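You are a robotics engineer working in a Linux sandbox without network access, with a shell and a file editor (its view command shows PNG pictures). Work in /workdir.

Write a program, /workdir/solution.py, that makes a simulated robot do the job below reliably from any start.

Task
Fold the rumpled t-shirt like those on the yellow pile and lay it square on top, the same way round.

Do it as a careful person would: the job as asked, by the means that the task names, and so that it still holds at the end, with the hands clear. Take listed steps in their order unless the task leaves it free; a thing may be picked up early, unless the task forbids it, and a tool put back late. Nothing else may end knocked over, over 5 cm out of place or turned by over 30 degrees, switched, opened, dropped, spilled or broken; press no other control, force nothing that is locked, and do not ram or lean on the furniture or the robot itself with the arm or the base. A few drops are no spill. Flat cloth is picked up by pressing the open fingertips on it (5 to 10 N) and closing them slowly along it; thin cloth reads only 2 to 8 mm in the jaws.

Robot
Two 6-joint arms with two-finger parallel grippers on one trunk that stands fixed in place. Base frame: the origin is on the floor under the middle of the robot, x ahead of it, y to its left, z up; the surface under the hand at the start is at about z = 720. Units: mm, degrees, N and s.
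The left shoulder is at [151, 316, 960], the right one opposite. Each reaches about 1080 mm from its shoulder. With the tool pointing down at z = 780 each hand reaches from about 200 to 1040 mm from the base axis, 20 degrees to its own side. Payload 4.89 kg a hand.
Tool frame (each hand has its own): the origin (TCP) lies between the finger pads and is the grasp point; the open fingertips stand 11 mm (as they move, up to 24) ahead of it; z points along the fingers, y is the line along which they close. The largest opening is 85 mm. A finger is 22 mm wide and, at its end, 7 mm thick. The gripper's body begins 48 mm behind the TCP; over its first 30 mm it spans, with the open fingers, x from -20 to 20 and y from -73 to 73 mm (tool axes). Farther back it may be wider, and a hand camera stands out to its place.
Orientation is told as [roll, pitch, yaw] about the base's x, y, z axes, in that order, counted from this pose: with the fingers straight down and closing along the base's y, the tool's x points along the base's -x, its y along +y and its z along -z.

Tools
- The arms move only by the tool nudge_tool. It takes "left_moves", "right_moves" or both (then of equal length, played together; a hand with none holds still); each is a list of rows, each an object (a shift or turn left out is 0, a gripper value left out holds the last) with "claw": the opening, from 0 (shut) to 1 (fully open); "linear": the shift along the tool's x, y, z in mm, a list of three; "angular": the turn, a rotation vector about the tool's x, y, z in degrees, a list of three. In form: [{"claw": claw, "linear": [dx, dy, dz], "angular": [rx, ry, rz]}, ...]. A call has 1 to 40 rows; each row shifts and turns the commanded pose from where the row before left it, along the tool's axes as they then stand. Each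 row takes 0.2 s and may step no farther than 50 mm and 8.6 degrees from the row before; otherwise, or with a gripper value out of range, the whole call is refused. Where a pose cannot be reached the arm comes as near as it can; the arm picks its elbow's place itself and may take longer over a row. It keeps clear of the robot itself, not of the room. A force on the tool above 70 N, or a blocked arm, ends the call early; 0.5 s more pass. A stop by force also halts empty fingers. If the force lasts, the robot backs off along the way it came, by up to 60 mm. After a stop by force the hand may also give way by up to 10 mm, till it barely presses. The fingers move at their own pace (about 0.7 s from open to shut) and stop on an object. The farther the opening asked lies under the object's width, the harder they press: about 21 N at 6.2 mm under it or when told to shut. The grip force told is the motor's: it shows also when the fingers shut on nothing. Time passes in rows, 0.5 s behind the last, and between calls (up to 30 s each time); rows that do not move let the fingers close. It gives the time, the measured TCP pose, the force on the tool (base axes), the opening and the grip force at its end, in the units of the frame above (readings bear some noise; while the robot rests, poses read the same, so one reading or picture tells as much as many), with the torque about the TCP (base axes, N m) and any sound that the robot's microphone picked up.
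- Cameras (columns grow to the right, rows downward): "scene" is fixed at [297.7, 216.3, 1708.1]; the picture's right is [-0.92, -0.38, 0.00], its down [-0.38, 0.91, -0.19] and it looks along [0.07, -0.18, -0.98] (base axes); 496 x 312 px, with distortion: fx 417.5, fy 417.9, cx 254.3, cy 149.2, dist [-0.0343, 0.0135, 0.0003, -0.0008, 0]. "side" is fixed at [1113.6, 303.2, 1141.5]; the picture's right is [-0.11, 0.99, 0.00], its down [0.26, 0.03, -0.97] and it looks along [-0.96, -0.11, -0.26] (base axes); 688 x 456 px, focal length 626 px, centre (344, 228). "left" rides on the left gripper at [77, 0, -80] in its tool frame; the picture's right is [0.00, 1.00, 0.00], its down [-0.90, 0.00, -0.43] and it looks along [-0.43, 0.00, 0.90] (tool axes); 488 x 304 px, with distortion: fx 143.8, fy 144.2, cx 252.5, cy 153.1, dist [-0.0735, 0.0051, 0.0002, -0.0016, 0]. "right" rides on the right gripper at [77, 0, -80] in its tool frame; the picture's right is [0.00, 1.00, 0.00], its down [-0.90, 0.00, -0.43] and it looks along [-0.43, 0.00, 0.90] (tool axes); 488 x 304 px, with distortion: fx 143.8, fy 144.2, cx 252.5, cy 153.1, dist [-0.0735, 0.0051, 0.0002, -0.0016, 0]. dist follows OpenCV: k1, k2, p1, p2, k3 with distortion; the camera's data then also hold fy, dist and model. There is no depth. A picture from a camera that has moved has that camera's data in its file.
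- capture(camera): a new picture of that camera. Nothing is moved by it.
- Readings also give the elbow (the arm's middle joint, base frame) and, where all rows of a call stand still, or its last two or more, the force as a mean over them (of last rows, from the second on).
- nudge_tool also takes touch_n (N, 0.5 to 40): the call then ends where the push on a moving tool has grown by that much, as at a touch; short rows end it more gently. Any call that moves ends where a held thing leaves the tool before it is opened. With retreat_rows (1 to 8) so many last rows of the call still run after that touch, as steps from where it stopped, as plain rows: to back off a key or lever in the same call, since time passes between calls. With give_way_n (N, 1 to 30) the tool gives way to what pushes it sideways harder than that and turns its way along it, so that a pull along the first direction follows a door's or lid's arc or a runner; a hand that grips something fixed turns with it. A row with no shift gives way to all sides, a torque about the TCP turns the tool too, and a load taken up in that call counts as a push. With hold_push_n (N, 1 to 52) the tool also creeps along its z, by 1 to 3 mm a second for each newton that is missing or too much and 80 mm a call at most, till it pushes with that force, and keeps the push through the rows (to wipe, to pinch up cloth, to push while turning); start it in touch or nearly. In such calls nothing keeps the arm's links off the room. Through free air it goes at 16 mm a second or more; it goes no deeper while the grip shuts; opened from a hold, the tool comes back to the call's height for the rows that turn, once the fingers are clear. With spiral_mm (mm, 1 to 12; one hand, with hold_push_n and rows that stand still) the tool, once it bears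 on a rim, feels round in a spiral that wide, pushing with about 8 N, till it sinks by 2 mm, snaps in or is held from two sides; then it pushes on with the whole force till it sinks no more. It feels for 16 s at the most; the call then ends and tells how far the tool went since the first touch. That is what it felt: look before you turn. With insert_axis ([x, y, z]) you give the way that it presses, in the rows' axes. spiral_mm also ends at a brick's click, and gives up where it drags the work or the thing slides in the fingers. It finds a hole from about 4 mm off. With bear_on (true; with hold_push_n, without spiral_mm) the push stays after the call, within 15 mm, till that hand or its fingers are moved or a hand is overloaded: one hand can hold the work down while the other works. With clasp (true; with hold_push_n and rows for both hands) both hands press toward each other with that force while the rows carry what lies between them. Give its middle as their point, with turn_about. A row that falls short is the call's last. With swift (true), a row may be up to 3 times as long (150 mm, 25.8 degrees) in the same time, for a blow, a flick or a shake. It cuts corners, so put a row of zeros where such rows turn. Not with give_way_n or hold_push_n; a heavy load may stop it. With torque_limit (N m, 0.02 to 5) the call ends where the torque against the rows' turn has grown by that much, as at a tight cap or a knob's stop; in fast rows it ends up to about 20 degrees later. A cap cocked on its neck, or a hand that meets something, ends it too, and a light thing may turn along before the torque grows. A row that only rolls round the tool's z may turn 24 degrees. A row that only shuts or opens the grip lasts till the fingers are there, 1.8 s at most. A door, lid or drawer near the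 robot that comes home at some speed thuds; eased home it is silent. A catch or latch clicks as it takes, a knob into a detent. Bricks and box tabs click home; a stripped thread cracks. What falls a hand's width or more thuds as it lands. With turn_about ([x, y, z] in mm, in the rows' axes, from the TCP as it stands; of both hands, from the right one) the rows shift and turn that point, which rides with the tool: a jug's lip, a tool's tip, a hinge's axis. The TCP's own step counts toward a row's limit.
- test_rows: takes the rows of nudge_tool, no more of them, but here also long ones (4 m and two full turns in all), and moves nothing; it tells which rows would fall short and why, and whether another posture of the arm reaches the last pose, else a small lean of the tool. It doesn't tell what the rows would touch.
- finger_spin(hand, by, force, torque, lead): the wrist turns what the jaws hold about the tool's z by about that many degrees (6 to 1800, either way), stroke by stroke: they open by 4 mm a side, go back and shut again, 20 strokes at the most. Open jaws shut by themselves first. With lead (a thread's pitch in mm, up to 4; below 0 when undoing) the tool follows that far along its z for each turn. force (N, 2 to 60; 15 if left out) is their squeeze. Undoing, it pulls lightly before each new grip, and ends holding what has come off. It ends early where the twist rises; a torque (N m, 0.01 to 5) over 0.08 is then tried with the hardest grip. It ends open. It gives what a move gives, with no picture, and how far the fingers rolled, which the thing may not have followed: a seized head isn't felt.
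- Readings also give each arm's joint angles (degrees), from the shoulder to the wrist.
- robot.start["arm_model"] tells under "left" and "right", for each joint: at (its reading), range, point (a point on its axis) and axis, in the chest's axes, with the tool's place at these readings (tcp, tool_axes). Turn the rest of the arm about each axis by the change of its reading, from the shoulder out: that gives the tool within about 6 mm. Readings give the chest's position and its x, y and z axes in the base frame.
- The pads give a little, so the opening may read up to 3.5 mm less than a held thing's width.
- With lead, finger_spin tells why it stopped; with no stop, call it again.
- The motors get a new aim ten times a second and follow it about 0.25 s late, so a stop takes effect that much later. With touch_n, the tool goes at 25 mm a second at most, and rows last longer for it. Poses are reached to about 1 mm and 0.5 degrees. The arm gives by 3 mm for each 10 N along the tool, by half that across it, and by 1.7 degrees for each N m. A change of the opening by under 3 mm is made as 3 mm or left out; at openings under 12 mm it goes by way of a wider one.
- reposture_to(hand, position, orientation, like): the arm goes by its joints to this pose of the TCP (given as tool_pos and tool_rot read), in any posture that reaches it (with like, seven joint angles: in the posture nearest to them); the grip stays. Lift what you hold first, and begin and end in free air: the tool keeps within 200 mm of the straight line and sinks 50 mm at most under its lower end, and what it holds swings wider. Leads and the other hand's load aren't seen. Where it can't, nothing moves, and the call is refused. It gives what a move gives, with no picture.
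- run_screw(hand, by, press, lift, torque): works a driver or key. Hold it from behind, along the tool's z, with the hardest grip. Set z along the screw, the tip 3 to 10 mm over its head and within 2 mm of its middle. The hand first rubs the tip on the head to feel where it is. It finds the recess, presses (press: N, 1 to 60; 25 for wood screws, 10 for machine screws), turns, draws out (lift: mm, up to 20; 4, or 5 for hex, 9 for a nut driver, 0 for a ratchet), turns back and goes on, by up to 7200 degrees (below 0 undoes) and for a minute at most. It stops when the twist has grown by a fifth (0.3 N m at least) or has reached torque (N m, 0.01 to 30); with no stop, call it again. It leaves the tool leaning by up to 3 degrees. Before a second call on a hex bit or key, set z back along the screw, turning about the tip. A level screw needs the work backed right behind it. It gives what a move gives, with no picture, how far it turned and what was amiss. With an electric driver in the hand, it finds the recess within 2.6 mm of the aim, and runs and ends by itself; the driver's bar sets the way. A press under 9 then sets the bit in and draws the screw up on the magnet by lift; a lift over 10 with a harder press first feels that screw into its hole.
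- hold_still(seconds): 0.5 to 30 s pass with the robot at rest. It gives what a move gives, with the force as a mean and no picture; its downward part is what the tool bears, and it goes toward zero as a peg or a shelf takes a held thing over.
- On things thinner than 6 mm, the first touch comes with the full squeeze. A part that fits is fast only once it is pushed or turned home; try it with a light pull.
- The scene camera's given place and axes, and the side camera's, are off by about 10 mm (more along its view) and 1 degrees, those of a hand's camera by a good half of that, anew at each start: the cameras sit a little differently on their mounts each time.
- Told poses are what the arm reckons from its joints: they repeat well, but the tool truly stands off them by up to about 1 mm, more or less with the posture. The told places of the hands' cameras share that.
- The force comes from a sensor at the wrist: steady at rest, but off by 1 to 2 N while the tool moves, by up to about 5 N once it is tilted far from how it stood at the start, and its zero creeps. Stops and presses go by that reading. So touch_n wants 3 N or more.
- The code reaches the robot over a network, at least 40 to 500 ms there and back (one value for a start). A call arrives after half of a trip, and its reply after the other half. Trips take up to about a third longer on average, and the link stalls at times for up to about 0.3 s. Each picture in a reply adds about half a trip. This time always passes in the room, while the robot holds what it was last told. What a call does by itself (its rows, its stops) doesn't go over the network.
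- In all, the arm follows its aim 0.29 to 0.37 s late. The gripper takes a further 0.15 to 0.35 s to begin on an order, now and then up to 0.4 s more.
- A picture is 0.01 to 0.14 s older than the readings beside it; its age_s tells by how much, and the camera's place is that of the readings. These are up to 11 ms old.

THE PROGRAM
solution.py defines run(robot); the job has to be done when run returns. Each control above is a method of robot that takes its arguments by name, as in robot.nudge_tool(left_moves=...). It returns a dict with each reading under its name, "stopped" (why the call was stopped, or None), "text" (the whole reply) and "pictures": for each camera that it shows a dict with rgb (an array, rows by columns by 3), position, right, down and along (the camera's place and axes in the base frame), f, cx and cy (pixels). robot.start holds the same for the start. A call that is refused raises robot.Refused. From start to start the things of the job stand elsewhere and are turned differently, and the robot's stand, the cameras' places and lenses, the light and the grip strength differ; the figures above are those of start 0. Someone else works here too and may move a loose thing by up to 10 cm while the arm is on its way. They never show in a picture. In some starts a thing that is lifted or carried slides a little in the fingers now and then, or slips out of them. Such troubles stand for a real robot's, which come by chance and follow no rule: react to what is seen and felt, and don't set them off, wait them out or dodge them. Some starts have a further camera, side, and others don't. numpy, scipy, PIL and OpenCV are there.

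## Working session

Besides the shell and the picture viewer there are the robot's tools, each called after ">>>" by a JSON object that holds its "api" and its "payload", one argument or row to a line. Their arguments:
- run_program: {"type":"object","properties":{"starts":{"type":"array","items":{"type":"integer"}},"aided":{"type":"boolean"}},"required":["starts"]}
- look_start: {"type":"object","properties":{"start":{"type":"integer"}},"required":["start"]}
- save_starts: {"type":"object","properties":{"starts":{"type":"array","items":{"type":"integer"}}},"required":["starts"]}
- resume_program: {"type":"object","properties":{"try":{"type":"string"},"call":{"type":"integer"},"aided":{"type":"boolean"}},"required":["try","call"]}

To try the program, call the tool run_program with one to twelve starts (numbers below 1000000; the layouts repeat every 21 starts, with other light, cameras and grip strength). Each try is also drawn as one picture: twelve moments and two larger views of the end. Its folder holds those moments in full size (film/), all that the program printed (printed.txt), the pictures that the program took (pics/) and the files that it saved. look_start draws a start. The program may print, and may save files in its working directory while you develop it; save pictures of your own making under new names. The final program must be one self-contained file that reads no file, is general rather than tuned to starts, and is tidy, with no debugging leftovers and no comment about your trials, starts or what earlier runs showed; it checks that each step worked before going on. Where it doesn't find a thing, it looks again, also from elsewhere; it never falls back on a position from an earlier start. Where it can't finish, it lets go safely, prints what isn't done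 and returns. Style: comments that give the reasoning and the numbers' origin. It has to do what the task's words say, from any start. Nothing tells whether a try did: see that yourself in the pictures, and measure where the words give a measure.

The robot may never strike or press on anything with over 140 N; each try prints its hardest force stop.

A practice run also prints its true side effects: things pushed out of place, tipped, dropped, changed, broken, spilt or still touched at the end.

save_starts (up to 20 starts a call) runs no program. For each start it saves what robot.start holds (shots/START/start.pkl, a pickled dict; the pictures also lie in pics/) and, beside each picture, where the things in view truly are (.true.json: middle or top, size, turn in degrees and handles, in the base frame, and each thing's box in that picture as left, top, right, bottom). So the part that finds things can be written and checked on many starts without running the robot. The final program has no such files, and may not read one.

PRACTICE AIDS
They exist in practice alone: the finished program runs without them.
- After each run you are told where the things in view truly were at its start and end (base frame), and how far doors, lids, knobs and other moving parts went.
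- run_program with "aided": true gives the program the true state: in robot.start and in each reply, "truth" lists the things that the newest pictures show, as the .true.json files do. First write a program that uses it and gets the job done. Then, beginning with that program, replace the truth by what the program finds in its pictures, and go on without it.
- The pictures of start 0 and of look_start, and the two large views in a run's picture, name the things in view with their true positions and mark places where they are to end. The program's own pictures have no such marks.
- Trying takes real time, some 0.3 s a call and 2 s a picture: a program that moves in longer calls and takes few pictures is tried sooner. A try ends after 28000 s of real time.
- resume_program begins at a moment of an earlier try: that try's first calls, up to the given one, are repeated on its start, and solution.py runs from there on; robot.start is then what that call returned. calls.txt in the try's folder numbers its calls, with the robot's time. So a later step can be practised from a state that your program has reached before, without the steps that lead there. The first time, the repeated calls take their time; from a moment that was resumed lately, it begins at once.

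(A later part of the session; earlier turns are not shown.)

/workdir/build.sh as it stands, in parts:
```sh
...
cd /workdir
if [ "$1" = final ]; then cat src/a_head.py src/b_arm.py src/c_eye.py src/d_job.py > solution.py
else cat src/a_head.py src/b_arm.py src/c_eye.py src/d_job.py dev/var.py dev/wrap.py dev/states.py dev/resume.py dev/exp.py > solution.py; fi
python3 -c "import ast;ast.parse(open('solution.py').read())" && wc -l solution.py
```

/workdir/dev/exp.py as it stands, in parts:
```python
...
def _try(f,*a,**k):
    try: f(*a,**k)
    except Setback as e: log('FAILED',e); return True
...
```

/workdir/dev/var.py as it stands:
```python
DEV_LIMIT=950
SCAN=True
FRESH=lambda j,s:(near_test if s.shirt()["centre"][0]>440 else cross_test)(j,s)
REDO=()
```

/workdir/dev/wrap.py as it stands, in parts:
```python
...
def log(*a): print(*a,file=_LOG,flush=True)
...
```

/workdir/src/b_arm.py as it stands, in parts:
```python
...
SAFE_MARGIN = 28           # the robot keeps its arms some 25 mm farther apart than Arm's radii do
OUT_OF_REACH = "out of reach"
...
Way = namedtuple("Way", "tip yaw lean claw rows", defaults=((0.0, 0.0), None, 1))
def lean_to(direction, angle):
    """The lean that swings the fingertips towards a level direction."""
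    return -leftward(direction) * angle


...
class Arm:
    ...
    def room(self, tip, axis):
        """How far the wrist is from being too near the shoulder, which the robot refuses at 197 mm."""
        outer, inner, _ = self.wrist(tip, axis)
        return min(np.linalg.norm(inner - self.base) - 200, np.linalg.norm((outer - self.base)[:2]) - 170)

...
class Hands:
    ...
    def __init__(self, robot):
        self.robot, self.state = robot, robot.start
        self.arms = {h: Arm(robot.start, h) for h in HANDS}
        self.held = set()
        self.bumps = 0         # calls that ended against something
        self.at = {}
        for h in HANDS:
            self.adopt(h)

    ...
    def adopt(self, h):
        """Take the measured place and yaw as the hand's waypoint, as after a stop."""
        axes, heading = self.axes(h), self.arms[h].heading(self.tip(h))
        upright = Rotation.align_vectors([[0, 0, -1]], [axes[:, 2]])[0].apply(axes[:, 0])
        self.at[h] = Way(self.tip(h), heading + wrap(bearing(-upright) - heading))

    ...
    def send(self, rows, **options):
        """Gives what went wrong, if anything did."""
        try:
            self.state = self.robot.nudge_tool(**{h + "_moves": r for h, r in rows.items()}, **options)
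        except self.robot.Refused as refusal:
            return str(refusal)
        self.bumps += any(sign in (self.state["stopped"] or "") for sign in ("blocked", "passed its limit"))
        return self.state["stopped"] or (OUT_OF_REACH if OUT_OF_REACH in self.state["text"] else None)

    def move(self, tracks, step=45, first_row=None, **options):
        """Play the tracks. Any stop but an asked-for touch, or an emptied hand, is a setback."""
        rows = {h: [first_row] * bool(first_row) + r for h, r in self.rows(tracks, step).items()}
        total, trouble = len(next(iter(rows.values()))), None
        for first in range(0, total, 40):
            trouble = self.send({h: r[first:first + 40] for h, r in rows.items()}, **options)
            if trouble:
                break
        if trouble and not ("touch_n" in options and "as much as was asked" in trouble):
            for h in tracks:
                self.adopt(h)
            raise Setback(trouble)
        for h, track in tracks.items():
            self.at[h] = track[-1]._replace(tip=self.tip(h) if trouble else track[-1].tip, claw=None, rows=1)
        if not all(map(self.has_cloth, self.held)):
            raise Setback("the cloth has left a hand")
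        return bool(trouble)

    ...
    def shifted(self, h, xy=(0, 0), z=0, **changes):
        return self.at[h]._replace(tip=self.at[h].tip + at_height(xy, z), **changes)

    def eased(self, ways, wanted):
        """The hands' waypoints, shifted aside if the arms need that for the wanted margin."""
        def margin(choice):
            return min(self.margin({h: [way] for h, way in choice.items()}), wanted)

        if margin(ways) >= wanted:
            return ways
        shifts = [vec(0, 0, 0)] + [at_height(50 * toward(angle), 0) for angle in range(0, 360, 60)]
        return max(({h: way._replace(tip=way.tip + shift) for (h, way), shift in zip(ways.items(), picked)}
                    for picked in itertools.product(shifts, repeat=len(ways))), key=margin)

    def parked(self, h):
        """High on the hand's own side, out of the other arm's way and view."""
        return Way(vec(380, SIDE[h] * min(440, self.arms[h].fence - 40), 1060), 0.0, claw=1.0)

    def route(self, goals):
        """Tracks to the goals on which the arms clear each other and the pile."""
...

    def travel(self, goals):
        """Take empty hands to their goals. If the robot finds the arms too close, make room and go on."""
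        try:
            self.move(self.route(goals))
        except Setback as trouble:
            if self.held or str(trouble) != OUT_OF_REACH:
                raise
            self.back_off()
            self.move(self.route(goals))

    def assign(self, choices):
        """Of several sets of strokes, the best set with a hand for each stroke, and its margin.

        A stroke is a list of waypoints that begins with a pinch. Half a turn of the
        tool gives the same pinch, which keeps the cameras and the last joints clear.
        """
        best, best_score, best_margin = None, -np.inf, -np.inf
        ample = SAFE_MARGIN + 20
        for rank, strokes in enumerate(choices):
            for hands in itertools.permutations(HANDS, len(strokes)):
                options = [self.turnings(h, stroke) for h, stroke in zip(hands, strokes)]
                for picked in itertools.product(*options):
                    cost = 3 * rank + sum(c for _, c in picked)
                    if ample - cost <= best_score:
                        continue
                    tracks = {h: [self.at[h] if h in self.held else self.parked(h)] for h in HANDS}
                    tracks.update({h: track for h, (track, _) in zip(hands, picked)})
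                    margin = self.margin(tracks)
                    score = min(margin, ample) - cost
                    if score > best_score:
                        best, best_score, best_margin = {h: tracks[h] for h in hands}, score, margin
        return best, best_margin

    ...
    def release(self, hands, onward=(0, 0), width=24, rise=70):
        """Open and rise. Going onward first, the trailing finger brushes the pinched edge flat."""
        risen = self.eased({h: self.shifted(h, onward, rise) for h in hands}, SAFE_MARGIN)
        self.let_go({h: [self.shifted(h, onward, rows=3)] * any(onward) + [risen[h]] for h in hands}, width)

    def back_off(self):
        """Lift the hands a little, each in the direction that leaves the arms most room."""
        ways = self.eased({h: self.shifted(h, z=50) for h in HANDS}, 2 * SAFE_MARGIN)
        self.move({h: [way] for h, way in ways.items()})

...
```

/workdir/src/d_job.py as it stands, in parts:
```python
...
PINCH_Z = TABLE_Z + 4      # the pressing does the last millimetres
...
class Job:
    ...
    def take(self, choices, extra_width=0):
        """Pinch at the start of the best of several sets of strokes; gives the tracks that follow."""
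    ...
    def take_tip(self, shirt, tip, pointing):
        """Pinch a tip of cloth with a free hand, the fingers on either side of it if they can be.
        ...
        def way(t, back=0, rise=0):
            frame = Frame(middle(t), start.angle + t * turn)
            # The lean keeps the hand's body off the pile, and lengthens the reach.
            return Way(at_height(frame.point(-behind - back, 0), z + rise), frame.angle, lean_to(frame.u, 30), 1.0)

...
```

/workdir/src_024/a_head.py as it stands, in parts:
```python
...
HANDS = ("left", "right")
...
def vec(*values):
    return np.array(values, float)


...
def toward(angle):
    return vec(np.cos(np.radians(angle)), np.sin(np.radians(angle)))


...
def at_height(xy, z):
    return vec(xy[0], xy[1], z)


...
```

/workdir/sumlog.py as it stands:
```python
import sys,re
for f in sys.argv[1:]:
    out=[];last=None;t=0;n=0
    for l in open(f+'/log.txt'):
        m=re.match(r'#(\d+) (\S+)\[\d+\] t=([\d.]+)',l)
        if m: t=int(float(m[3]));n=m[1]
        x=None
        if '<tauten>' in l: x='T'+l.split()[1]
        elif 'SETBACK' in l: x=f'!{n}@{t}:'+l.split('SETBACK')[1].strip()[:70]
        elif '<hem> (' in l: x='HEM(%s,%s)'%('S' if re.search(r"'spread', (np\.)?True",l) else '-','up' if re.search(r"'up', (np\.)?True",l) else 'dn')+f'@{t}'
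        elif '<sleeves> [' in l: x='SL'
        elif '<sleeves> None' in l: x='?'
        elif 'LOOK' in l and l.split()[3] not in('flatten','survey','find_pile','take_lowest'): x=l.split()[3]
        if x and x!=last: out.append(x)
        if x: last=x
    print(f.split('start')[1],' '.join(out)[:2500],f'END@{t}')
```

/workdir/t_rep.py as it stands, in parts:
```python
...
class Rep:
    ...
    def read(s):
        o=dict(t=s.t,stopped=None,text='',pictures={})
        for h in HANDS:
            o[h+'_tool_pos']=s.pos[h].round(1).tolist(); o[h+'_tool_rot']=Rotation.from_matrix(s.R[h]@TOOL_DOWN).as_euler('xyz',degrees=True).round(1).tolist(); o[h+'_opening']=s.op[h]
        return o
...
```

```bash
cd /workdir && python3 - <<'EOF'
p='src/b_arm.py'; s=open(p).read()
old=s[s.index('    def eased('):s.index('    def parked(')]
new='''    def eased(self, ways, wanted):
        """The hands' waypoints; if these lack the wanted margin, shifted aside to where there is most room."""
        def margin(choice):
            return min(self.margin({h: [way] for h, way in choice.items()}), 3 * SAFE_MARGIN)

        if margin(ways) >= wanted:
            return ways
        shifts = [vec(0, 0, 0)] + [at_height(50 * toward(angle), 0) for angle in range(0, 360, 60)]
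        return max(({h: way._replace(tip=way.tip + shift) for (h, way), shift in zip(ways.items(), picked)}
                    for picked in itertools.product(shifts, repeat=len(ways))), key=margin)

'''
s=s.replace(old,new)
old=s[s.index('    def travel('):s.index('    def assign(')]
new='''    def travel(self, goals, retries=2):
        """Take empty hands to their goals. If the robot finds the arms too close, make room and go on."""
        try:
            self.move(self.route(goals))
        except Setback as trouble:
            if self.held or str(trouble) != OUT_OF_REACH or not retries:
                raise
            self.back_off()
            self.travel(goals, retries - 1)

'''
s=s.replace(old,new)
s=s.replace("for h in HANDS}, 2 * SAFE_MARGIN)","for h in HANDS}, 3 * SAFE_MARGIN)")
s=s.replace("for h in hands}, SAFE_MARGIN)","for h in hands}, SAFE_MARGIN + 8)")
open(p,'w').write(s)
p='dev/exp.py'; s=open(p).read()
s+='''
def bare_test(job,spy):
    H=job.hands; h='right'
    for lean,push,step,width in ((0,7,7,44),(0,7,7,28),(0,5,7,44),(0,7,3.5,44),(2,7,7,44),(4,7,7,44),(7,7,7,44),(-4,7,7,44),(0,7,7,44),(4,7,7,44),(4,7,7,28),(2,7,7,44),(0,7,15,44)):
      for x,y,yaw in ((300,-215,34),(310,-230,-40)):
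        w=Way(vec(x,y,PINCH_Z),yaw,lean_to(toward(yaw),lean)); claw=width/85
        _try(H.travel,{'left':H.parked('left'),h:w._replace(tip=w.tip+vec(0,0,40),claw=claw)}); _try(H.move,{h:[w]})
        rows=[{}]*2+[{'claw':float(c)} for c in np.linspace(claw,0,round(width/step)+1)[1:]]
        t=H.send({h:rows},hold_push_n=push); log('RESULT',lean,push,step,width,(t or '')[:30]); H.adopt(h)
        _try(H.move,{h:[H.shifted(h,z=40)]})
'''
open(p,'w').write(s)
EOF
sed -i 's/near_test if/bare_test if/' dev/var.py && ./build.sh
```

```text
1769 solution.py
```

>>> {"api": "run_program", "payload": {
  "starts": [257,262],
  "aided": true
}}

```text
start 257: the program ran to its end; ended at 210 s after 104 calls; force stops 21, the hardest at 70 N; side effects: none; picture: runs/027_start257/film.png
truly, at the start (base frame, mm): tour t-shirt middle [449.0, 206.0, 757.0], its own corners (two of the hem, then the upper outer ends) [[416.0, 127.0, 722.0], [426.0, 220.0, 722.0], [551.0, 192.0, 721.0], [361.0, 171.0, 721.0]], the middle of its top edge [540.0, 270.0, 727.0], 17% lying open
truly, at the end (base frame, mm): tour t-shirt middle [449.0, 206.0, 757.0], its own corners (two of the hem, then the upper outer ends) [[416.0, 127.0, 722.0], [426.0, 220.0, 722.0], [551.0, 192.0, 721.0], [361.0, 171.0, 721.0]], the middle of its top edge [540.0, 270.0, 727.0], 17% lying open; folded tour t-shirt middle [523.0, -379.0, 751.0], turned -120.0 degrees; folded tour t-shirt middle [525.0, -384.0, 772.0], turned -121.0 degrees; folded tour t-shirt middle [525.0, -387.0, 730.0], turned -123.0 degrees

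start 262: the program ran to its end; ended at 102 s after 32 calls; force stops 0; side effects: none; picture: runs/027_start262/film.png
truly, at the start (base frame, mm): tour t-shirt middle [363.0, 360.0, 757.0], its own corners (two of the hem, then the upper outer ends) [[332.0, 282.0, 722.0], [339.0, 374.0, 722.0], [465.0, 349.0, 721.0], [276.0, 325.0, 721.0]], the middle of its top edge [453.0, 426.0, 727.0], 17% lying open; folded tour t-shirt middle [417.0, -288.0, 772.0], turned -90.0 degrees; folded tour t-shirt middle [416.0, -288.0, 751.0], turned -89.0 degrees; folded tour t-shirt middle [421.0, -295.0, 730.0], turned -92.0 degrees
truly, at the end (base frame, mm): tour t-shirt middle [363.0, 360.0, 757.0], its own corners (two of the hem, then the upper outer ends) [[332.0, 282.0, 722.0], [339.0, 374.0, 722.0], [465.0, 349.0, 721.0], [276.0, 325.0, 721.0]], the middle of its top edge [453.0, 426.0, 727.0], 17% lying open
```

```bash
cd /workdir && grep RESULT runs/027_start257/log.txt; grep -v "^#" runs/027_start262/log.txt | cut -c1-200; grep -A3 "bare_test.*\[" runs/027_start257/log.txt | head -20 | cut -c1-200
```

```text
RESULT 0 7 7 44 stopped in row 8 (right hand):
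RESULT 0 7 7 44 
RESULT 0 7 7 28 stopped in row 6 (right hand):
RESULT 0 7 7 28 stopped in row 6 (right hand):
RESULT 0 5 7 44 
RESULT 0 5 7 44 stopped in row 7 (right hand):
RESULT 0 7 3.5 44 stopped in row 12 (right hand)
RESULT 0 7 3.5 44 stopped in row 11 (right hand)
RESULT 2 7 7 44 stopped in row 6 (right hand):
RESULT 2 7 7 44 stopped in row 7 (right hand):
RESULT 4 7 7 44 
RESULT 4 7 7 44 
RESULT 7 7 7 44 stopped in row 7 (right hand):
RESULT 7 7 7 44 
RESULT -4 7 7 44 stopped in row 8 (right hand):
RESULT -4 7 7 44 stopped in row 6 (right hand):
RESULT 0 7 7 44 stopped in row 7 (right hand):
RESULT 0 7 7 44 stopped in row 8 (right hand):
RESULT 4 7 7 44 
RESULT 4 7 7 44 stopped in row 5 (right hand):
RESULT 4 7 7 28 stopped in row 4 (right hand):
RESULT 4 7 7 28 stopped in row 6 (right hand):
RESULT 2 7 7 44 stopped in row 6 (right hand):
RESULT 2 7 7 44 stopped in row 7 (right hand):
RESULT 0 7 15 44 stopped in row 5 (right hand):
RESULT 0 7 15 44 stopped in row 5 (right hand):
layout 10
CASE right 278 802 195
margin 33.03824292099492
margin 51.80656030699214
CASE right 300 830 150
margin 48.578163443637806
margin 72.25022119521248
    !! ['right hand out of reach, approached as far as the arm can: row 3 (row 3: the arm would meet the other arm; short by 24.0 mm and 0.0 degrees)']
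  <move> SETBACK out of reach
CASE left 330 760 -170
margin 85.18380582731095
margin 52.48204326899753
CASE left 290 800 -190
margin 41.41939862965705
margin 62.02816481532477
CASE right 362 718 -20
margin 172.10484645411606
margin 149.43585803343385
CASE left 470 825 -130
margin 119.38767362987406
margin 94.56546793505291
#2 bare_test._try.move[1] t=4.0 w=2  r:[300,-215,748][0,0,34] o43.9 F[1,-1,0]
#3 bare_test[8] t=7.2 w=3 stopped in row 8 (right hand): the force on the tool passed  r:[301,-215,745][0,0,34] o0.0 F[1,-1,1]
RESULT 0 7 7 44 stopped in row 8 (right hand):
#4 bare_test._try.move[1] t=8.2 w=4  r:[300,-215,784][0,0,34] o0.0 F[0,0,0]
#5 _try.travel.move[10] t=11.0 w=6  l:[380,440,1084][0,0,0] o85.3 F[0,0,0] r:[310,-230,788][0,0,-40] o43.9 F[-1,-1,0]
#6 bare_test._try.move[1] t=12.0 w=6  r:[310,-231,748][0,0,-40] o43.9 F[1,0,1]
#7 bare_test[8] t=14.6 w=7  r:[310,-231,744][0,0,-40] o0.0 F[0,-1,4]
RESULT 0 7 7 44 
#8 bare_test._try.move[1] t=15.7 w=8  r:[310,-230,782][0,0,-40] o0.0 F[0,-1,0]
#9 _try.travel.move[10] t=18.6 w=10  l:[380,440,1084][0,0,0] o85.3 F[-1,-1,0] r:[300,-215,789][0,0,34] o27.9 F[0,-1,1]
#10 bare_test._try.move[1] t=19.6 w=10  r:[300,-215,748][0,0,34] o27.9 F[0,-1,0]
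#11 bare_test[6] t=22.7 w=12 stopped in row 6 (right hand): the force on the tool passed  r:[299,-215,745][0,0,34] o0.0 F[-1,0,0]
RESULT 0 7 7 28 stopped in row 6 (right hand):
#12 bare_test._try.move[1] t=23.9 w=13  r:[299,-215,784][0,0,34] o0.0 F[1,-1,0]
#13 _try.travel.move[10] t=26.7 w=14  l:[380,440,1084][0,0,0] o85.3 F[0,0,0] r:[310,-230,788][0,0,-40] o27.9 F[0,-1,0]
#14 bare_test._try.move[1] t=27.7 w=15  r:[310,-230,748][0,0,-40] o27.9 F[0,-1,0]
#15 bare_test[6] t=30.6 w=16 stopped in row 6 (right hand): the force on the tool passed  r:[310,-229,744][0,0,-40] o0.0 F[0,0,-1]
RESULT 0 7 7 28 stopped in row 6 (right hand):
#16 bare_test._try.move[1] t=31.6 w=16  r:[309,-230,784][0,0,-40] o0.0 F[0,-1,0]
#17 _try.travel.move[10] t=34.5 w=18  l:[380,440,1084][0,0,0] o85.3 F[0,0,0] r:[300,-215,788][0,0,34] o43.5 F[0,-1,0]
```

```bash
cd /workdir && grep -l "passed" runs/0{1[5-9],2[0-3]}_*/log.txt | while read f; do grep -H "^#.*passed" $f | cut -c1-190; done; echo; cat runs/0{1[5-9],2[0-3]}_*/log.txt | grep -c "^#.*take_tip.take.pinch\["; cat runs/0{1[5-9],2[0-3]}_*/log.txt | grep -c "^#.*\.pinch\["
```

```text
483
985
```

```bash
cd /workdir && python3 - <<'EOF'
p='src/b_arm.py'; s=open(p).read()
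s=s.replace('''        self.bumps += any(sign in (self.state["stopped"] or "") for sign in ("blocked", "passed its limit"))
''','')
s=s.replace('''        if trouble and not ("touch_n" in options and "as much as was asked" in trouble):
''','''        if trouble and not ("touch_n" in options and "as much as was asked" in trouble):
            self.bumps += "blocked" in trouble or "passed its limit" in trouble
''')
s=s.replace("# calls that ended against something","# moves that ended against something")
open(p,'w').write(s)
EOF
sed -i 's/^FRESH=.*/FRESH=None/' dev/var.py; cat dev/var.py; ./build.sh; cat mockall.sh; time bash mockall.sh 0 4 8 0 5 10 14 2>&1 | tail -40
```

```text
DEV_LIMIT=950
SCAN=True
FRESH=None
REDO=()
1769 solution.py
f=$1; shift
for l in "$@"; do echo "== $l $f"; python3 mock.py $l $f 2>&1 | grep -v "^table\|shoulders\|^The shirt\|^\[\|None$" | tail -6; grep -E "<assign>" tmp/mock/log.txt | sed 's/, .*//; s/.*(//' | tr '\n' ' '; grep "<place>" tmp/mock/log.txt | sed 's/.*>//' | tr -d "'\n"; echo; grep SETBACK tmp/mock/log.txt | head -3; if grep -q Traceback tmp/mock/log.txt; then break; fi; done
== 4 0
pile [851.  16.] 55
pile [782.  74.] 45
321 None [26.0, 1.0, 0.95, -20.0, 8.0, 0.0, 0.41, 0.41, -1.0, 0.76]
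pile [971. -47.] 70
pile [1072.  -75.] 81
cpu 10.4 t 357
322 293 260 170 170 12 49 49 105 105 54 63 68 53  ([715,-70], 0) ([540,-305], -90) ([540,205], 90) ([725,-70], 0) ([581,147], 95) ([552,-274], -100) ([818,-70], 0)
== 8 0
pile [783. -45.] 51
pile [763. -28.] 45
324 None [24.0, 0.99, 0.95, -20.0, 8.0, 0.0, 1.83, 0.41, 0.41, 0.41]
pile [957. -97.] 97
pile [989. -92.] 104
cpu 12.0 t 353
295 301 250 157 157 1 67 67 92 92 57 72 70 55  ([715,-90], 0) ([540,-335], -90) ([540,175], 90) ([715,-90], 0) ([571,137], 95) ([600,-278], -90) ([798,-80], 0)
== 0 0
276 None [24.0, 1.0, 0.94, -20.0, 8.0, 0.0, 0.61, 0.67, 0.57, 0.63]
cpu 10.9 t 283
301 294 267 221 221 76 76 61 61 99 51 68 54  ([725,50], 0) ([560,315], 90) ([550,-225], -90) ([725,40], 0) ([550,318], 90) ([738,110], 0)
== 5 0
276 None [24.0, 1.0, 0.94, -20.0, 8.0, 0.0, 0.78, 0.48, 0.45, 0.52]
cpu 10.0 t 283
301 294 260 216 216 63 63 81 81 100 65 68 60  ([735,40], 0) ([550,315], 90) ([550,-205], -90) ([715,20], 0) ([550,288], 90) ([758,60], 0)
== 10 0
280 None [26.0, 1.0, 0.95, -20.0, 8.0, 0.0, 1.0, 1.0, 1.0, 1.0]
cpu 10.0 t 286
302 312 244 193 193 46 46 54 54 90 44 70 57  ([735,90], 0) ([540,375], 90) ([540,-135], -90) ([725,80], 0) ([540,338], 90) ([758,140], 0)
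== 14 0
277 None [24.0, 1.0, 0.94, -20.0, 8.0, 0.0, 0.57, 0.85, 0.71, 0.67]
cpu 10.2 t 284
301 307 246 174 174 70 70 60 60 101 53 68 65  ([724,95], 5) ([540,355], 90) ([550,-165], -90) ([715,80], 0) ([550,328], 90) ([738,100], 0)
real	1m10.217s
user	1m10.665s
sys	0m6.496s
```

>>> {"api": "run_program", "payload": {
  "starts": [277,298,319,340,361,382,281,302,323,344,365,386],
  "aided": true
}}

```text
start 277: the program ran to its end; ended at 967 s after 307 calls; force stops 0; side effects: none; picture: runs/028_start277/film.png
truly, at the start (base frame, mm): tour t-shirt middle [527.0, -144.0, 757.0], its own corners (two of the hem, then the upper outer ends) [[612.0, -136.0, 722.0], [526.0, -172.0, 722.0], [491.0, -48.0, 721.0], [599.0, -206.0, 721.0]], the middle of its top edge [428.0, -95.0, 727.0], 17% lying open
truly, at the end (base frame, mm): tour t-shirt middle [599.0, -74.0, 724.0], its own corners (two of the hem, then the upper outer ends) [[385.0, -283.0, 735.0], [725.0, -350.0, 725.0], [876.0, -1.0, 723.0], [378.0, 108.0, 724.0]], the middle of its top edge [638.0, 138.0, 723.0], 95% lying open
392 the shirt does not lie square on the pile [24.0, 0.93, 0.74, -10.0, -20.0, 0.0, 8.15, 6.18, 2.4, 13.87]
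Not done: the shirt is not spread out

start 298: the program ran to its end; ended at 656 s after 226 calls; force stops 0; side effects: none; picture: runs/028_start298/film.png
truly, at the start (base frame, mm): tour t-shirt middle [527.0, -144.0, 757.0], its own corners (two of the hem, then the upper outer ends) [[612.0, -136.0, 722.0], [526.0, -172.0, 722.0], [491.0, -48.0, 721.0], [599.0, -206.0, 721.0]], the middle of its top edge [428.0, -95.0, 727.0], 17% lying open
truly, at the end (base frame, mm): tour t-shirt middle [1060.0, -67.0, 795.0], its own corners (two of the hem, then the upper outer ends) [[1013.0, 64.0, 792.0], [1158.0, 35.0, 787.0], [1033.0, -6.0, 798.0], [1080.0, -46.0, 794.0]], the middle of its top edge [1105.0, 43.0, 785.0], 28% lying open
621 the shirt does not lie square on the pile [42.0, 0.87, 0.68, -19.26, -8.06, 6.0, 4.72, 3.92, 13.16, 19.35]
Not done: the shirt does not lie square on the pile

start 319: the program ran to its end; ended at 598 s after 192 calls; force stops 0; side effects: none; picture: runs/028_start319/film.png
truly, at the start (base frame, mm): tour t-shirt middle [527.0, -144.0, 757.0], its own corners (two of the hem, then the upper outer ends) [[612.0, -136.0, 722.0], [526.0, -172.0, 722.0], [491.0, -48.0, 721.0], [599.0, -206.0, 721.0]], the middle of its top edge [428.0, -95.0, 727.0], 17% lying open
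truly, at the end (base frame, mm): tour t-shirt middle [1071.0, -76.0, 795.0], its own corners (two of the hem, then the upper outer ends) [[1043.0, 40.0, 795.0], [1149.0, 20.0, 788.0], [1046.0, -18.0, 796.0], [1096.0, -57.0, 787.0]], the middle of its top edge [1121.0, 45.0, 783.0], 28% lying open
563 None [32.0, 0.92, 0.74, -8.62, -17.71, -2.0, 14.32, 3.11, -4.55, 17.48]
The shirt lies folded on the pile.

start 340: the program ran to its end; ended at 961 s after 300 calls; force stops 0; side effects: none; picture: runs/028_start340/film.png
truly, at the start (base frame, mm): tour t-shirt middle [527.0, -144.0, 757.0], its own corners (two of the hem, then the upper outer ends) [[612.0, -136.0, 722.0], [526.0, -172.0, 722.0], [491.0, -48.0, 721.0], [599.0, -206.0, 721.0]], the middle of its top edge [428.0, -95.0, 727.0], 17% lying open
truly, at the end (base frame, mm): tour t-shirt middle [1089.0, -80.0, 794.0], its own corners (two of the hem, then the upper outer ends) [[1049.0, 67.0, 790.0], [1193.0, -4.0, 788.0], [1104.0, -39.0, 805.0], [1136.0, -68.0, 794.0]], the middle of its top edge [1140.0, 29.0, 785.0], 29% lying open
391 the shirt does not lie square on the pile [34.0, 0.94, 0.77, -4.59, -20.37, 4.0, 13.43, -0.24, 10.21, 21.81]
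908 None [36.0, 0.9, 0.75, -9.62, -3.37, 8.0, 13.21, -0.98, 12.17, 10.36]
The shirt lies folded on the pile.

start 361: the program ran to its end; ended at 970 s after 313 calls; force stops 0; side effects: none; picture: runs/028_start361/film.png
truly, at the start (base frame, mm): tour t-shirt middle [527.0, -144.0, 757.0], its own corners (two of the hem, then the upper outer ends) [[612.0, -136.0, 722.0], [526.0, -172.0, 722.0], [491.0, -48.0, 721.0], [599.0, -206.0, 721.0]], the middle of its top edge [428.0, -95.0, 727.0], 17% lying open
truly, at the end (base frame, mm): tour t-shirt middle [605.0, -82.0, 724.0], its own corners (two of the hem, then the upper outer ends) [[419.0, 154.0, 722.0], [752.0, 186.0, 725.0], [779.0, -216.0, 732.0], [447.0, -210.0, 721.0]], the middle of its top edge [622.0, -298.0, 722.0], 92% lying open
Not done: the shirt is not spread out

start 382: the program ran to its end; ended at 972 s after 294 calls; force stops 0; side effects: none; picture: runs/028_start382/film.png
truly, at the start (base frame, mm): tour t-shirt middle [527.0, -144.0, 757.0], its own corners (two of the hem, then the upper outer ends) [[612.0, -136.0, 722.0], [526.0, -172.0, 722.0], [491.0, -48.0, 721.0], [599.0, -206.0, 721.0]], the middle of its top edge [428.0, -95.0, 727.0], 17% lying open
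truly, at the end (base frame, mm): tour t-shirt middle [597.0, -64.0, 726.0], its own corners (two of the hem, then the upper outer ends) [[726.0, 182.0, 740.0], [450.0, 121.0, 725.0], [417.0, -189.0, 721.0], [791.0, -157.0, 722.0]], the middle of its top edge [617.0, -278.0, 723.0], 84% lying open
392 the shirt does not lie square on the pile [26.0, 0.88, 0.7, -18.56, -21.35, 4.0, 2.86, 5.01, -3.66, 19.43]
Not done: the shirt is not spread out

start 281: the program ran to its end; ended at 401 s after 138 calls; force stops 0; side effects: none; picture: runs/028_start281/film.png
truly, at the start (base frame, mm): tour t-shirt middle [467.0, -234.0, 757.0], its own corners (two of the hem, then the upper outer ends) [[548.0, -261.0, 722.0], [455.0, -259.0, 722.0], [472.0, -132.0, 721.0], [508.0, -319.0, 721.0]], the middle of its top edge [396.0, -149.0, 727.0], 17% lying open
truly, at the end (base frame, mm): tour t-shirt middle [978.0, -82.0, 794.0], its own corners (two of the hem, then the upper outer ends) [[909.0, 16.0, 793.0], [1048.0, 39.0, 789.0], [973.0, -52.0, 800.0], [929.0, -30.0, 804.0]], the middle of its top edge [978.0, 41.0, 783.0], 29% lying open
372 None [28.0, 0.83, 0.76, -2.27, -3.85, -4.0, 4.24, 0.85, 3.39, 21.06]
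The shirt lies folded on the pile.

start 302: the program ran to its end; ended at 424 s after 125 calls; force stops 0; side effects: none; picture: runs/028_start302/film.png
truly, at the start (base frame, mm): tour t-shirt middle [467.0, -234.0, 757.0], its own corners (two of the hem, then the upper outer ends) [[548.0, -261.0, 722.0], [455.0, -259.0, 722.0], [472.0, -132.0, 721.0], [508.0, -319.0, 721.0]], the middle of its top edge [396.0, -149.0, 727.0], 17% lying open
truly, at the end (base frame, mm): tour t-shirt middle [991.0, -96.0, 795.0], its own corners (two of the hem, then the upper outer ends) [[933.0, 3.0, 796.0], [1060.0, 10.0, 787.0], [980.0, -45.0, 799.0], [983.0, -43.0, 787.0]], the middle of its top edge [1005.0, 35.0, 779.0], 29% lying open
392 None [32.0, 0.71, 0.78, -5.44, -13.51, -6.0, 13.91, 0.97, -4.62, 16.55]
The shirt lies folded on the pile.

start 323: the program ran to its end; ended at 562 s after 172 calls; force stops 0; side effects: none; picture: runs/028_start323/film.png
truly, at the start (base frame, mm): tour t-shirt middle [467.0, -234.0, 757.0], its own corners (two of the hem, then the upper outer ends) [[548.0, -261.0, 722.0], [455.0, -259.0, 722.0], [472.0, -132.0, 721.0], [508.0, -319.0, 721.0]], the middle of its top edge [396.0, -149.0, 727.0], 17% lying open
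truly, at the end (base frame, mm): tour t-shirt middle [982.0, -80.0, 793.0], its own corners (two of the hem, then the upper outer ends) [[870.0, 14.0, 795.0], [1033.0, 41.0, 783.0], [954.0, -34.0, 794.0], [975.0, -44.0, 793.0]], the middle of its top edge [1011.0, 44.0, 781.0], 31% lying open
532 the shirt does not lie square on the pile [28.0, 0.8, 0.77, 4.82, -30.67, -6.0, 10.87, -3.29, 7.01, 20.4]
Not done: the shirt does not lie square on the pile

start 344: the program ran to its end; ended at 428 s after 138 calls; force stops 0; side effects: none; picture: runs/028_start344/film.png
truly, at the start (base frame, mm): tour t-shirt middle [467.0, -234.0, 757.0], its own corners (two of the hem, then the upper outer ends) [[548.0, -261.0, 722.0], [455.0, -259.0, 722.0], [472.0, -132.0, 721.0], [508.0, -319.0, 721.0]], the middle of its top edge [396.0, -149.0, 727.0], 17% lying open
truly, at the end (base frame, mm): tour t-shirt middle [982.0, -89.0, 796.0], its own corners (two of the hem, then the upper outer ends) [[914.0, 17.0, 791.0], [1040.0, 22.0, 792.0], [972.0, -20.0, 793.0], [917.0, -84.0, 799.0]], the middle of its top edge [972.0, 34.0, 783.0], 28% lying open
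397 None [34.0, 0.68, 0.69, -10.0, -2.0, 0.0, 13.09, -3.5, 2.65, 16.66]
The shirt lies folded on the pile.

start 365: the program ran to its end; ended at 405 s after 128 calls; force stops 0; side effects: none; picture: runs/028_start365/film.png
truly, at the start (base frame, mm): tour t-shirt middle [467.0, -234.0, 757.0], its own corners (two of the hem, then the upper outer ends) [[548.0, -261.0, 722.0], [455.0, -259.0, 722.0], [472.0, -132.0, 721.0], [508.0, -319.0, 721.0]], the middle of its top edge [396.0, -149.0, 727.0], 17% lying open
truly, at the end (base frame, mm): tour t-shirt middle [988.0, -89.0, 796.0], its own corners (two of the hem, then the upper outer ends) [[920.0, 13.0, 787.0], [1062.0, 22.0, 784.0], [960.0, -25.0, 797.0], [1027.0, -62.0, 793.0]], the middle of its top edge [969.0, 34.0, 781.0], 28% lying open
truly, parts that move: brown fan box inner wall turns from 90 (shut) to 0 (open) degrees: 0 at the start, 0 to 0 on the way, 0 at the end; brown fan box right front ear turns from 90 (shut) to 0 (open) degrees: -0 at the start, -0 to -0 on the way, -0 at the end; brown fan box front wall turns from 90 (shut) to 0 (open) degrees: -0 at the start, -0 to -0 on the way, -0 at the end
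374 None [32.0, 0.87, 0.73, -2.14, 3.93, 2.0, 15.82, -4.87, 6.06, 16.93]
The shirt lies folded on the pile.

start 386: the program ran to its end; ended at 692 s after 238 calls; force stops 0; side effects: none; picture: runs/028_start386/film.png
truly, at the start (base frame, mm): tour t-shirt middle [467.0, -234.0, 757.0], its own corners (two of the hem, then the upper outer ends) [[548.0, -261.0, 722.0], [455.0, -259.0, 722.0], [472.0, -132.0, 721.0], [508.0, -319.0, 721.0]], the middle of its top edge [396.0, -149.0, 727.0], 17% lying open
truly, at the end (base frame, mm): tour t-shirt middle [988.0, -96.0, 798.0], its own corners (two of the hem, then the upper outer ends) [[934.0, 5.0, 790.0], [1044.0, 1.0, 786.0], [976.0, -37.0, 804.0], [987.0, -52.0, 799.0]], the middle of its top edge [981.0, 37.0, 785.0], 28% lying open
664 None [44.0, 0.86, 0.75, -12.06, -1.58, -2.0, 15.88, 4.36, -1.36, 9.6]
The shirt lies folded on the pile.
```

```bash
cd /workdir; cat sl.sh; for s in 277 323 382; do echo "=== $s"; grep -v "^#[0-9]* [a-z_.]*\[" runs/028_start$s/log.txt | awk '/fold_in_half/{p=1} p' | head -48 | cut -c1-230; done
```

```text
for d in "$@"; do python3 sumlog.py $d | sed 's/take_trailing_end //g; s/stopped in row [0-9]* //g; s/: the held thing left the tool; the comm[a-z]*//g; s/TSETBACK ![0-9]*@[0-9]*:[^T]*//g'; echo; done
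=== 277
#100 LOOK right fold_in_half [[834,-58,730],[850,-81,733],[474,7,741],[456,-69,736],[380,-60,722]] 0.49 750.0
  <box> [614,-65] 176.7 477 190 out 14 widths [176,189,192,208]
  <assign> (41, {'right': ('[835,-142,724]', 87, '[391,-116,730]'), 'left': ('[838,-13,724]', -93, '[403,12,730]')})
#107 LOOK right look_at_packet [[375,-31,725],[368,-46,728],[474,12,732],[459,-69,733],[383,-58,722]] 0.26 754.0
  <box> [487,-51] 178.2 232 196 out 7 widths [194,190,198,200]
  <creases> 0.044
#109 LOOK right check_pile [[375,-31,725],[368,-46,728],[474,12,732],[459,-69,733],[383,-58,722]] 0.26 754.0
  <box> [1074,-76] 81.6 229 207 out 4 widths [192,202,208,212]
  <check_pile> ('[1074,-76]', np.float64(81.6), 229, 207, np.float64(780.0))
#116 LOOK left check_pile [[375,-31,725],[368,-46,728],[474,12,732],[459,-69,733],[383,-58,722]] 0.26 754.0
  <box> [812,60] 45.7 229 206 out 3 widths [190,201,207,210]
  <check_pile> ('[812,60]', np.float64(45.7), 229, 206, np.float64(780.0))
#118 LOOK right look_at_packet [[375,-31,725],[368,-46,728],[474,12,732],[459,-69,733],[383,-58,722]] 0.26 754.0
  <box> [487,-51] 177.6 233 196 out 6 widths [196,192,196,200]
  <assign> (52, {'left': ('[585,21,727]', -92, '[757,113,910]'), 'right': ('[578,-132,727]', 88, '[866,6,910]')})
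#126 LOOK left fault_on_pile [[831,174,794],[938,110,784],[812,129,802],[850,65,789],[906,135,784]] 0.28 819.0
#128 LOOK left fault_on_pile [[831,174,794],[938,110,784],[812,129,802],[850,65,789],[906,135,784]] 0.28 819.0
  <fault_on_pile> ('the shirt does not lie square on the pile', 'h,agree,match,along,across,angle,collar,foot,left,right', [24.0, 0.93, 0.74, -10.0, -20.0, 0.0, 8.15, 6.18, 2.4, 13.87])
PILE [('[811,64,772]', -44.0), ('[807,62,751]', -43.0), ('[817,62,730]', -46.0)]
#130 LOOK left pile_outline [[831,174,794],[938,110,784],[812,129,802],[850,65,789],[906,135,784]] 0.28 819.0
  <assign> (301, {'left': ('[816,57,794]', -44, '[816,57,794]')})
  <place> ('[520,205]', 90)
#138 LOOK right attempt [[479,-75,722],[573,-17,727],[517,78,745],[453,75,724],[527,21,739]] 0.18 802.0
#140 LOOK left pile_outline [[479,-75,722],[573,-17,727],[517,78,745],[453,75,724],[527,21,739]] 0.18 802.0
  <box> [806,60] 45.7 212 191 out 3 widths [177,187,193,194]
#147 LOOK right pile_outline [[479,-75,722],[573,-17,727],[517,78,745],[453,75,724],[527,21,739]] 0.18 802.0
  <box> [1072,-69] 73.9 212 192 out 3 widths [176,187,192,195]
#149 LOOK left flatten [[479,-75,722],[573,-17,727],[517,78,745],[453,75,724],[527,21,739]] 0.18 802.0
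  <hem> None
  <open> [] 28684 False False
  <assign> (301, {'left': ('[482,117,724]', -82, '[482,117,950]')})
  <place> ('[735,-110]', 0)
  <place> ('[540,205]', 90)
#154 LOOK right take_trailing_end [[528,115,722],[522,-114,722],[595,99,721],[505,212,837],[546,189,792]] 0.25 949.0
  <assign> (209, {'right': ('[522,-101,724]', 90, '[522,-101,950]')})
  <tauten> 458
  <place> ('[540,-305]', -90)
#164 LOOK left take_trailing_end [[515,-247,722],[532,-312,938],[548,-104,721],[523,129,721],[586,1,727]] 0.25 953.0
  <assign> (294, {'left': ('[568,114,724]', -90, '[568,114,950]')})
  <tauten> 564
#173 LOOK right flatten [[525,-158,735],[751,-382,731],[469,-199,722],[727,185,721],[567,68,729]] 0.56 745.0
#175 LOOK right flatten [[525,-158,735],[751,-382,731],[469,-199,722],[727,185,721],[567,68,729]] 0.56 745.0
  <hem> None
  <open> ['ends'] 99608 False False
  <hem_corners> None
  <sleeves> [[485,-194],[728,162]]
  <place> ('[735,-80]', 0)
  <assign> (158, {'right': ('[485,-194,724]', 56, '[735,-342,724]'), 'left': ('[728,162,724]', 56, '[735,182,724]')})
=== 323
#134 LOOK left fold_in_half [[826,5,731],[820,-54,737],[462,-25,742],[495,-61,737],[355,-57,722]] 0.54 756.0
  <box> [589,-42] -178.1 479 210 out 10 widths [190,212,214,201]
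  <assign> (54, {'right': ('[819,-105,724]', 92, '[372,-120,730]'), 'left': ('[813,37,724]', -88, '[369,23,730]')})
#141 LOOK right look_at_packet [[339,-2,733],[339,-81,723],[459,-27,740],[492,-65,732],[354,-57,722]] 0.27 759.0
  <box> [457,-46] -179.0 233 214 out 9 widths [222,216,212,196]
  <creases> 0.057
#143 LOOK right check_pile [[339,-2,733],[339,-81,723],[459,-27,740],[492,-65,732],[354,-57,722]] 0.27 759.0
  <box> [994,-92] 104.0 235 214 out 3 widths [194,210,215,217]
  <check_pile> ('[994,-92]', np.float64(104.0), 235, 214, np.float64(772.0))
#150 LOOK right check_pile [[339,-2,733],[339,-81,723],[459,-27,740],[492,-65,732],[354,-57,722]] 0.27 759.0
  <box> [776,-31] 46.6 237 213 out 3 widths [195,207,214,214]
  <check_pile> ('[776,-31]', np.float64(46.6), 237, 213, np.float64(772.0))
#152 LOOK right look_at_packet [[339,-2,733],[339,-81,723],[459,-27,740],[492,-65,732],[354,-57,722]] 0.27 759.0
  <box> [458,-46] -178.9 233 214 out 10 widths [222,216,212,197]
  <assign> (56, {'left': ('[547,43,727]', -89, '[711,31,902]'), 'right': ('[551,-137,727]', 91, '[842,-93,902]')})
#160 LOOK left fault_on_pile [[784,113,795],[912,9,784],[803,18,795],[810,-4,793],[898,27,781]] 0.31 823.0
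#162 LOOK right fault_on_pile [[784,113,795],[912,9,784],[803,18,795],[810,-4,793],[898,27,781]] 0.31 823.0
  <fault_on_pile> ('the shirt does not lie square on the pile', 'h,agree,match,along,across,angle,collar,foot,left,right', [28.0, 0.8, 0.77, 4.82, -30.67, -6.0, 10.87, -3.29, 7.01, 20.4])
PILE [('[776,-27,772]', -44.0), ('[772,-29,751]', -43.0), ('[781,-29,730]', -45.0)]
#164 LOOK right pile_outline [[784,113,795],[912,9,784],[803,18,795],[810,-4,793],[898,27,781]] 0.31 823.0
  <box> [785,-32] 46.2 238 235 out 8 widths [225,225,238,242]
#171 LOOK right pile_outline [[870,14,795],[1033,41,783],[954,-34,794],[975,-44,793],[1011,44,781]] 0.31 822.0
  <box> [978,-81] 94.7 239 233 out 8 widths [227,226,238,239]
=== 382
#101 LOOK right fold_in_half [[831,-41,730],[825,-68,737],[461,2,732],[445,14,747],[369,-54,722]] 0.5 753.0
  <box> [601,-58] -181.7 476 197 out 8 widths [178,192,196,206]
  <assign> (42, {'right': ('[827,-129,724]', 88, '[380,-116,730]'), 'left': ('[823,1,724]', -92, '[392,14,730]')})
#108 LOOK right look_at_packet [[366,-20,725],[363,-62,738],[471,2,731],[451,15,736],[381,-54,722]] 0.26 757.0
  <box> [482,-52] -181.9 233 197 out 4 widths [196,194,200,200]
  <creases> 0.046
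#110 LOOK right check_pile [[366,-20,725],[363,-62,738],[471,2,731],[451,15,736],[381,-54,722]] 0.26 757.0
  <box> [1074,-75] 81.5 232 211 out 4 widths [195,207,212,215]
  <check_pile> ('[1074,-75]', np.float64(81.5), 232, 211, np.float64(776.0))
#117 LOOK left check_pile [[366,-20,725],[363,-62,738],[471,2,731],[451,15,736],[381,-54,722]] 0.26 757.0
  <box> [808,63] 46.5 232 210 out 3 widths [194,207,211,214]
  <check_pile> ('[808,63]', np.float64(46.5), 232, 210, np.float64(776.0))
#119 LOOK right look_at_packet [[366,-20,725],[363,-62,738],[471,2,731],[451,15,736],[381,-54,722]] 0.26 757.0
  <box> [481,-53] -182.3 234 197 out 5 widths [196,194,200,200]
  <assign> (46, {'left': ('[579,21,727]', -92, '[752,116,906]'), 'right': ('[573,-133,727]', 88, '[864,10,906]')})
#127 LOOK left fault_on_pile [[824,167,793],[953,82,778],[823,120,797],[781,130,793],[886,141,785]] 0.28 825.0
#129 LOOK left fault_on_pile [[824,167,793],[953,82,778],[823,120,797],[781,130,793],[886,141,785]] 0.28 825.0
  <fault_on_pile> ('the shirt does not lie square on the pile', 'h,agree,match,along,across,angle,collar,foot,left,right', [26.0, 0.88, 0.7, -18.56, -21.35, 4.0, 2.86, 5.01, -3.66, 19.43])
PILE [('[806,66,772]', -44.0), ('[803,64,751]', -43.0), ('[812,64,730]', -45.0)]
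#131 LOOK left pile_outline [[824,167,793],[953,82,778],[823,120,797],[781,130,793],[886,141,785]] 0.28 825.0
  <assign> (301, {'left': ('[814,55,790]', -44, '[814,55,790]')})
  <place> ('[510,205]', 90)
#139 LOOK right attempt [[465,-95,726],[581,21,721],[489,68,726],[418,83,722],[499,40,726]] 0.17 802.0
#141 LOOK left pile_outline [[465,-95,726],[581,21,721],[489,68,726],[418,83,722],[499,40,726]] 0.17 802.0
  <box> [803,64] 46.1 216 196 out 2 widths [180,192,198,197]
#148 LOOK right pile_outline [[465,-95,726],[581,21,721],[489,68,726],[418,83,722],[499,40,726]] 0.17 802.0
  <box> [1071,-68] 73.4 216 195 out 2 widths [180,190,195,199]
#150 LOOK left flatten [[465,-95,726],[581,21,721],[489,68,726],[418,83,722],[499,40,726]] 0.17 802.0
  <hem> None
  <open> [] 26556 False False
  <assign> (301, {'left': ('[464,112,724]', -78, '[464,112,950]')})
  <place> ('[715,-70]', 0)
  <place> ('[540,205]', 90)
#155 LOOK right take_trailing_end [[537,-16,721],[546,-205,724],[569,-7,721],[531,203,902],[527,224,802]] 0.28 958.0
  <assign> (272, {'right': ('[555,-192,724]', 90, '[555,-192,950]')})
  <move> SETBACK stopped in row 2 (right hand): the held thing left the tool; the commanded pose is now the measured one
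  <tauten> SETBACK stopped in row 2 (right hand): the held thing left the tool; the commanded pose is now the measured one
  <stretch_out> SETBACK stopped in row 2 (right hand): the held thing left the tool; the commanded pose is now the measured one
  <flatten> SETBACK stopped in row 2 (right hand): the held thing left the tool; the commanded pose is now the measured one
  <place> ('[715,-70]', 0)
  <place> ('[540,205]', 90)
#164 LOOK right take_trailing_end [[582,-45,726],[522,-213,722],[574,-15,722],[528,200,902],[517,196,799]] 0.3 960.0
  <assign> (270, {'right': ('[526,-200,724]', 90, '[526,-200,950]')})
  <tauten> 563
#173 LOOK right flatten [[491,-133,737],[730,-344,724],[511,-125,721],[676,195,724],[589,129,722]] 0.5 750.0
#175 LOOK right flatten [[491,-133,737],[730,-344,724],[511,-125,721],[676,195,724],[589,129,722]] 0.5 750.0
  <hem> None
  <open> ['ends'] 90280 False False
```

```bash
cd /workdir && ls runs/028_start323 | tail -40; ls runs/028_start323/film; cat t_end.py; grep -n "def scan" -A14 dev/*.py
```

```text
film
film.png
log.txt
look_002_survey_left.pkl
look_003_survey_right.pkl
look_005_survey_left.pkl
look_006_survey_right.pkl
look_008_survey_left.pkl
look_009_survey_right.pkl
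look_011_survey_left.pkl
look_012_survey_right.pkl
look_014_find_pile_left.pkl
look_016_find_pile_right.pkl
look_018_flatten_right.pkl
look_023_take_trailing_end_left.pkl
look_033_take_trailing_end_right.pkl
look_043_take_trailing_end_left.pkl
look_053_take_trailing_end_right.pkl
look_063_take_trailing_end_left.pkl
look_073_flatten_right.pkl
look_075_flatten_right.pkl
look_080_take_trailing_end_left.pkl
look_089_flatten_right.pkl
look_098_flatten_right.pkl
look_108_flatten_right.pkl
look_118_flatten_right.pkl
look_120_fold_side_right.pkl
look_127_fold_side_right.pkl
look_134_fold_in_half_left.pkl
look_141_look_at_packet_right.pkl
look_143_check_pile_right.pkl
look_150_check_pile_right.pkl
look_152_look_at_packet_right.pkl
look_160_fault_on_pile_left.pkl
look_162_fault_on_pile_right.pkl
look_164_pile_outline_right.pkl
look_171_pile_outline_right.pkl
pics
printed.txt
solution.py
00_0s.png
01_30s.png
02_57s.png
03_82s.png
04_112s.png
05_149s.png
06_198s.png
07_234s.png
08_301s.png
09_379s.png
10_451s.png
11_562s.png
import sys,glob,json,cv2,numpy as np
exec(''.join(open('/workdir/src/'+f).read() for f in('a_head.py','b_arm.py','c_eye.py','d_job.py')))
from mont import mont
def load(f):
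    j=json.load(open(f[:-4]+'.json')); v={k:(np.array(x) if isinstance(x,list) else x) for k,x in j.items()}; v['rgb']=cv2.imread(f)[...,::-1].copy(); return v
if __name__=='__main__':
    ims=[];labs=[]
    for run in sys.argv[2:]:
        fs=[f for f in sorted(glob.glob(run+'/pics/*.png')) if f.endswith(('left.png','right.png'))]
        v=load(fs[-1]); c=v['position'][:2]+v['along'][:2]/-v['along'][2]*0
        pts=cloth_near(balanced(v),c,795); c=pts.mean(0) if pts is not None else c
        X,Y=np.meshgrid(np.arange(c[0]+170,c[0]-170,-0.85),np.arange(c[1]+170,c[1]-170,-0.85),indexing='ij')
        ims.append(top_view(v,795,np.stack([X,Y],-1)).clip(0,255).astype(np.uint8)[...,::-1].copy()); labs.append(run[5:])
    cv2.imwrite(sys.argv[1],mont(ims,4,1.0,labs))
dev/resume.py:33:def scan(job,spy,middle,z,tag='scan'):
dev/resume.py-34-    h='left' if middle[1]>0 else 'right'
dev/resume.py-35-    if middle[0]>700: return
dev/resume.py-36-    for d in ((-25,85),(10,0),(-25,-85)):
dev/resume.py-37-        job.hands.travel({h:job.viewpoint(middle+d,z+275),OTHER[h]:job.hands.parked(OTHER[h])}); spy.capture(h,tag)
```

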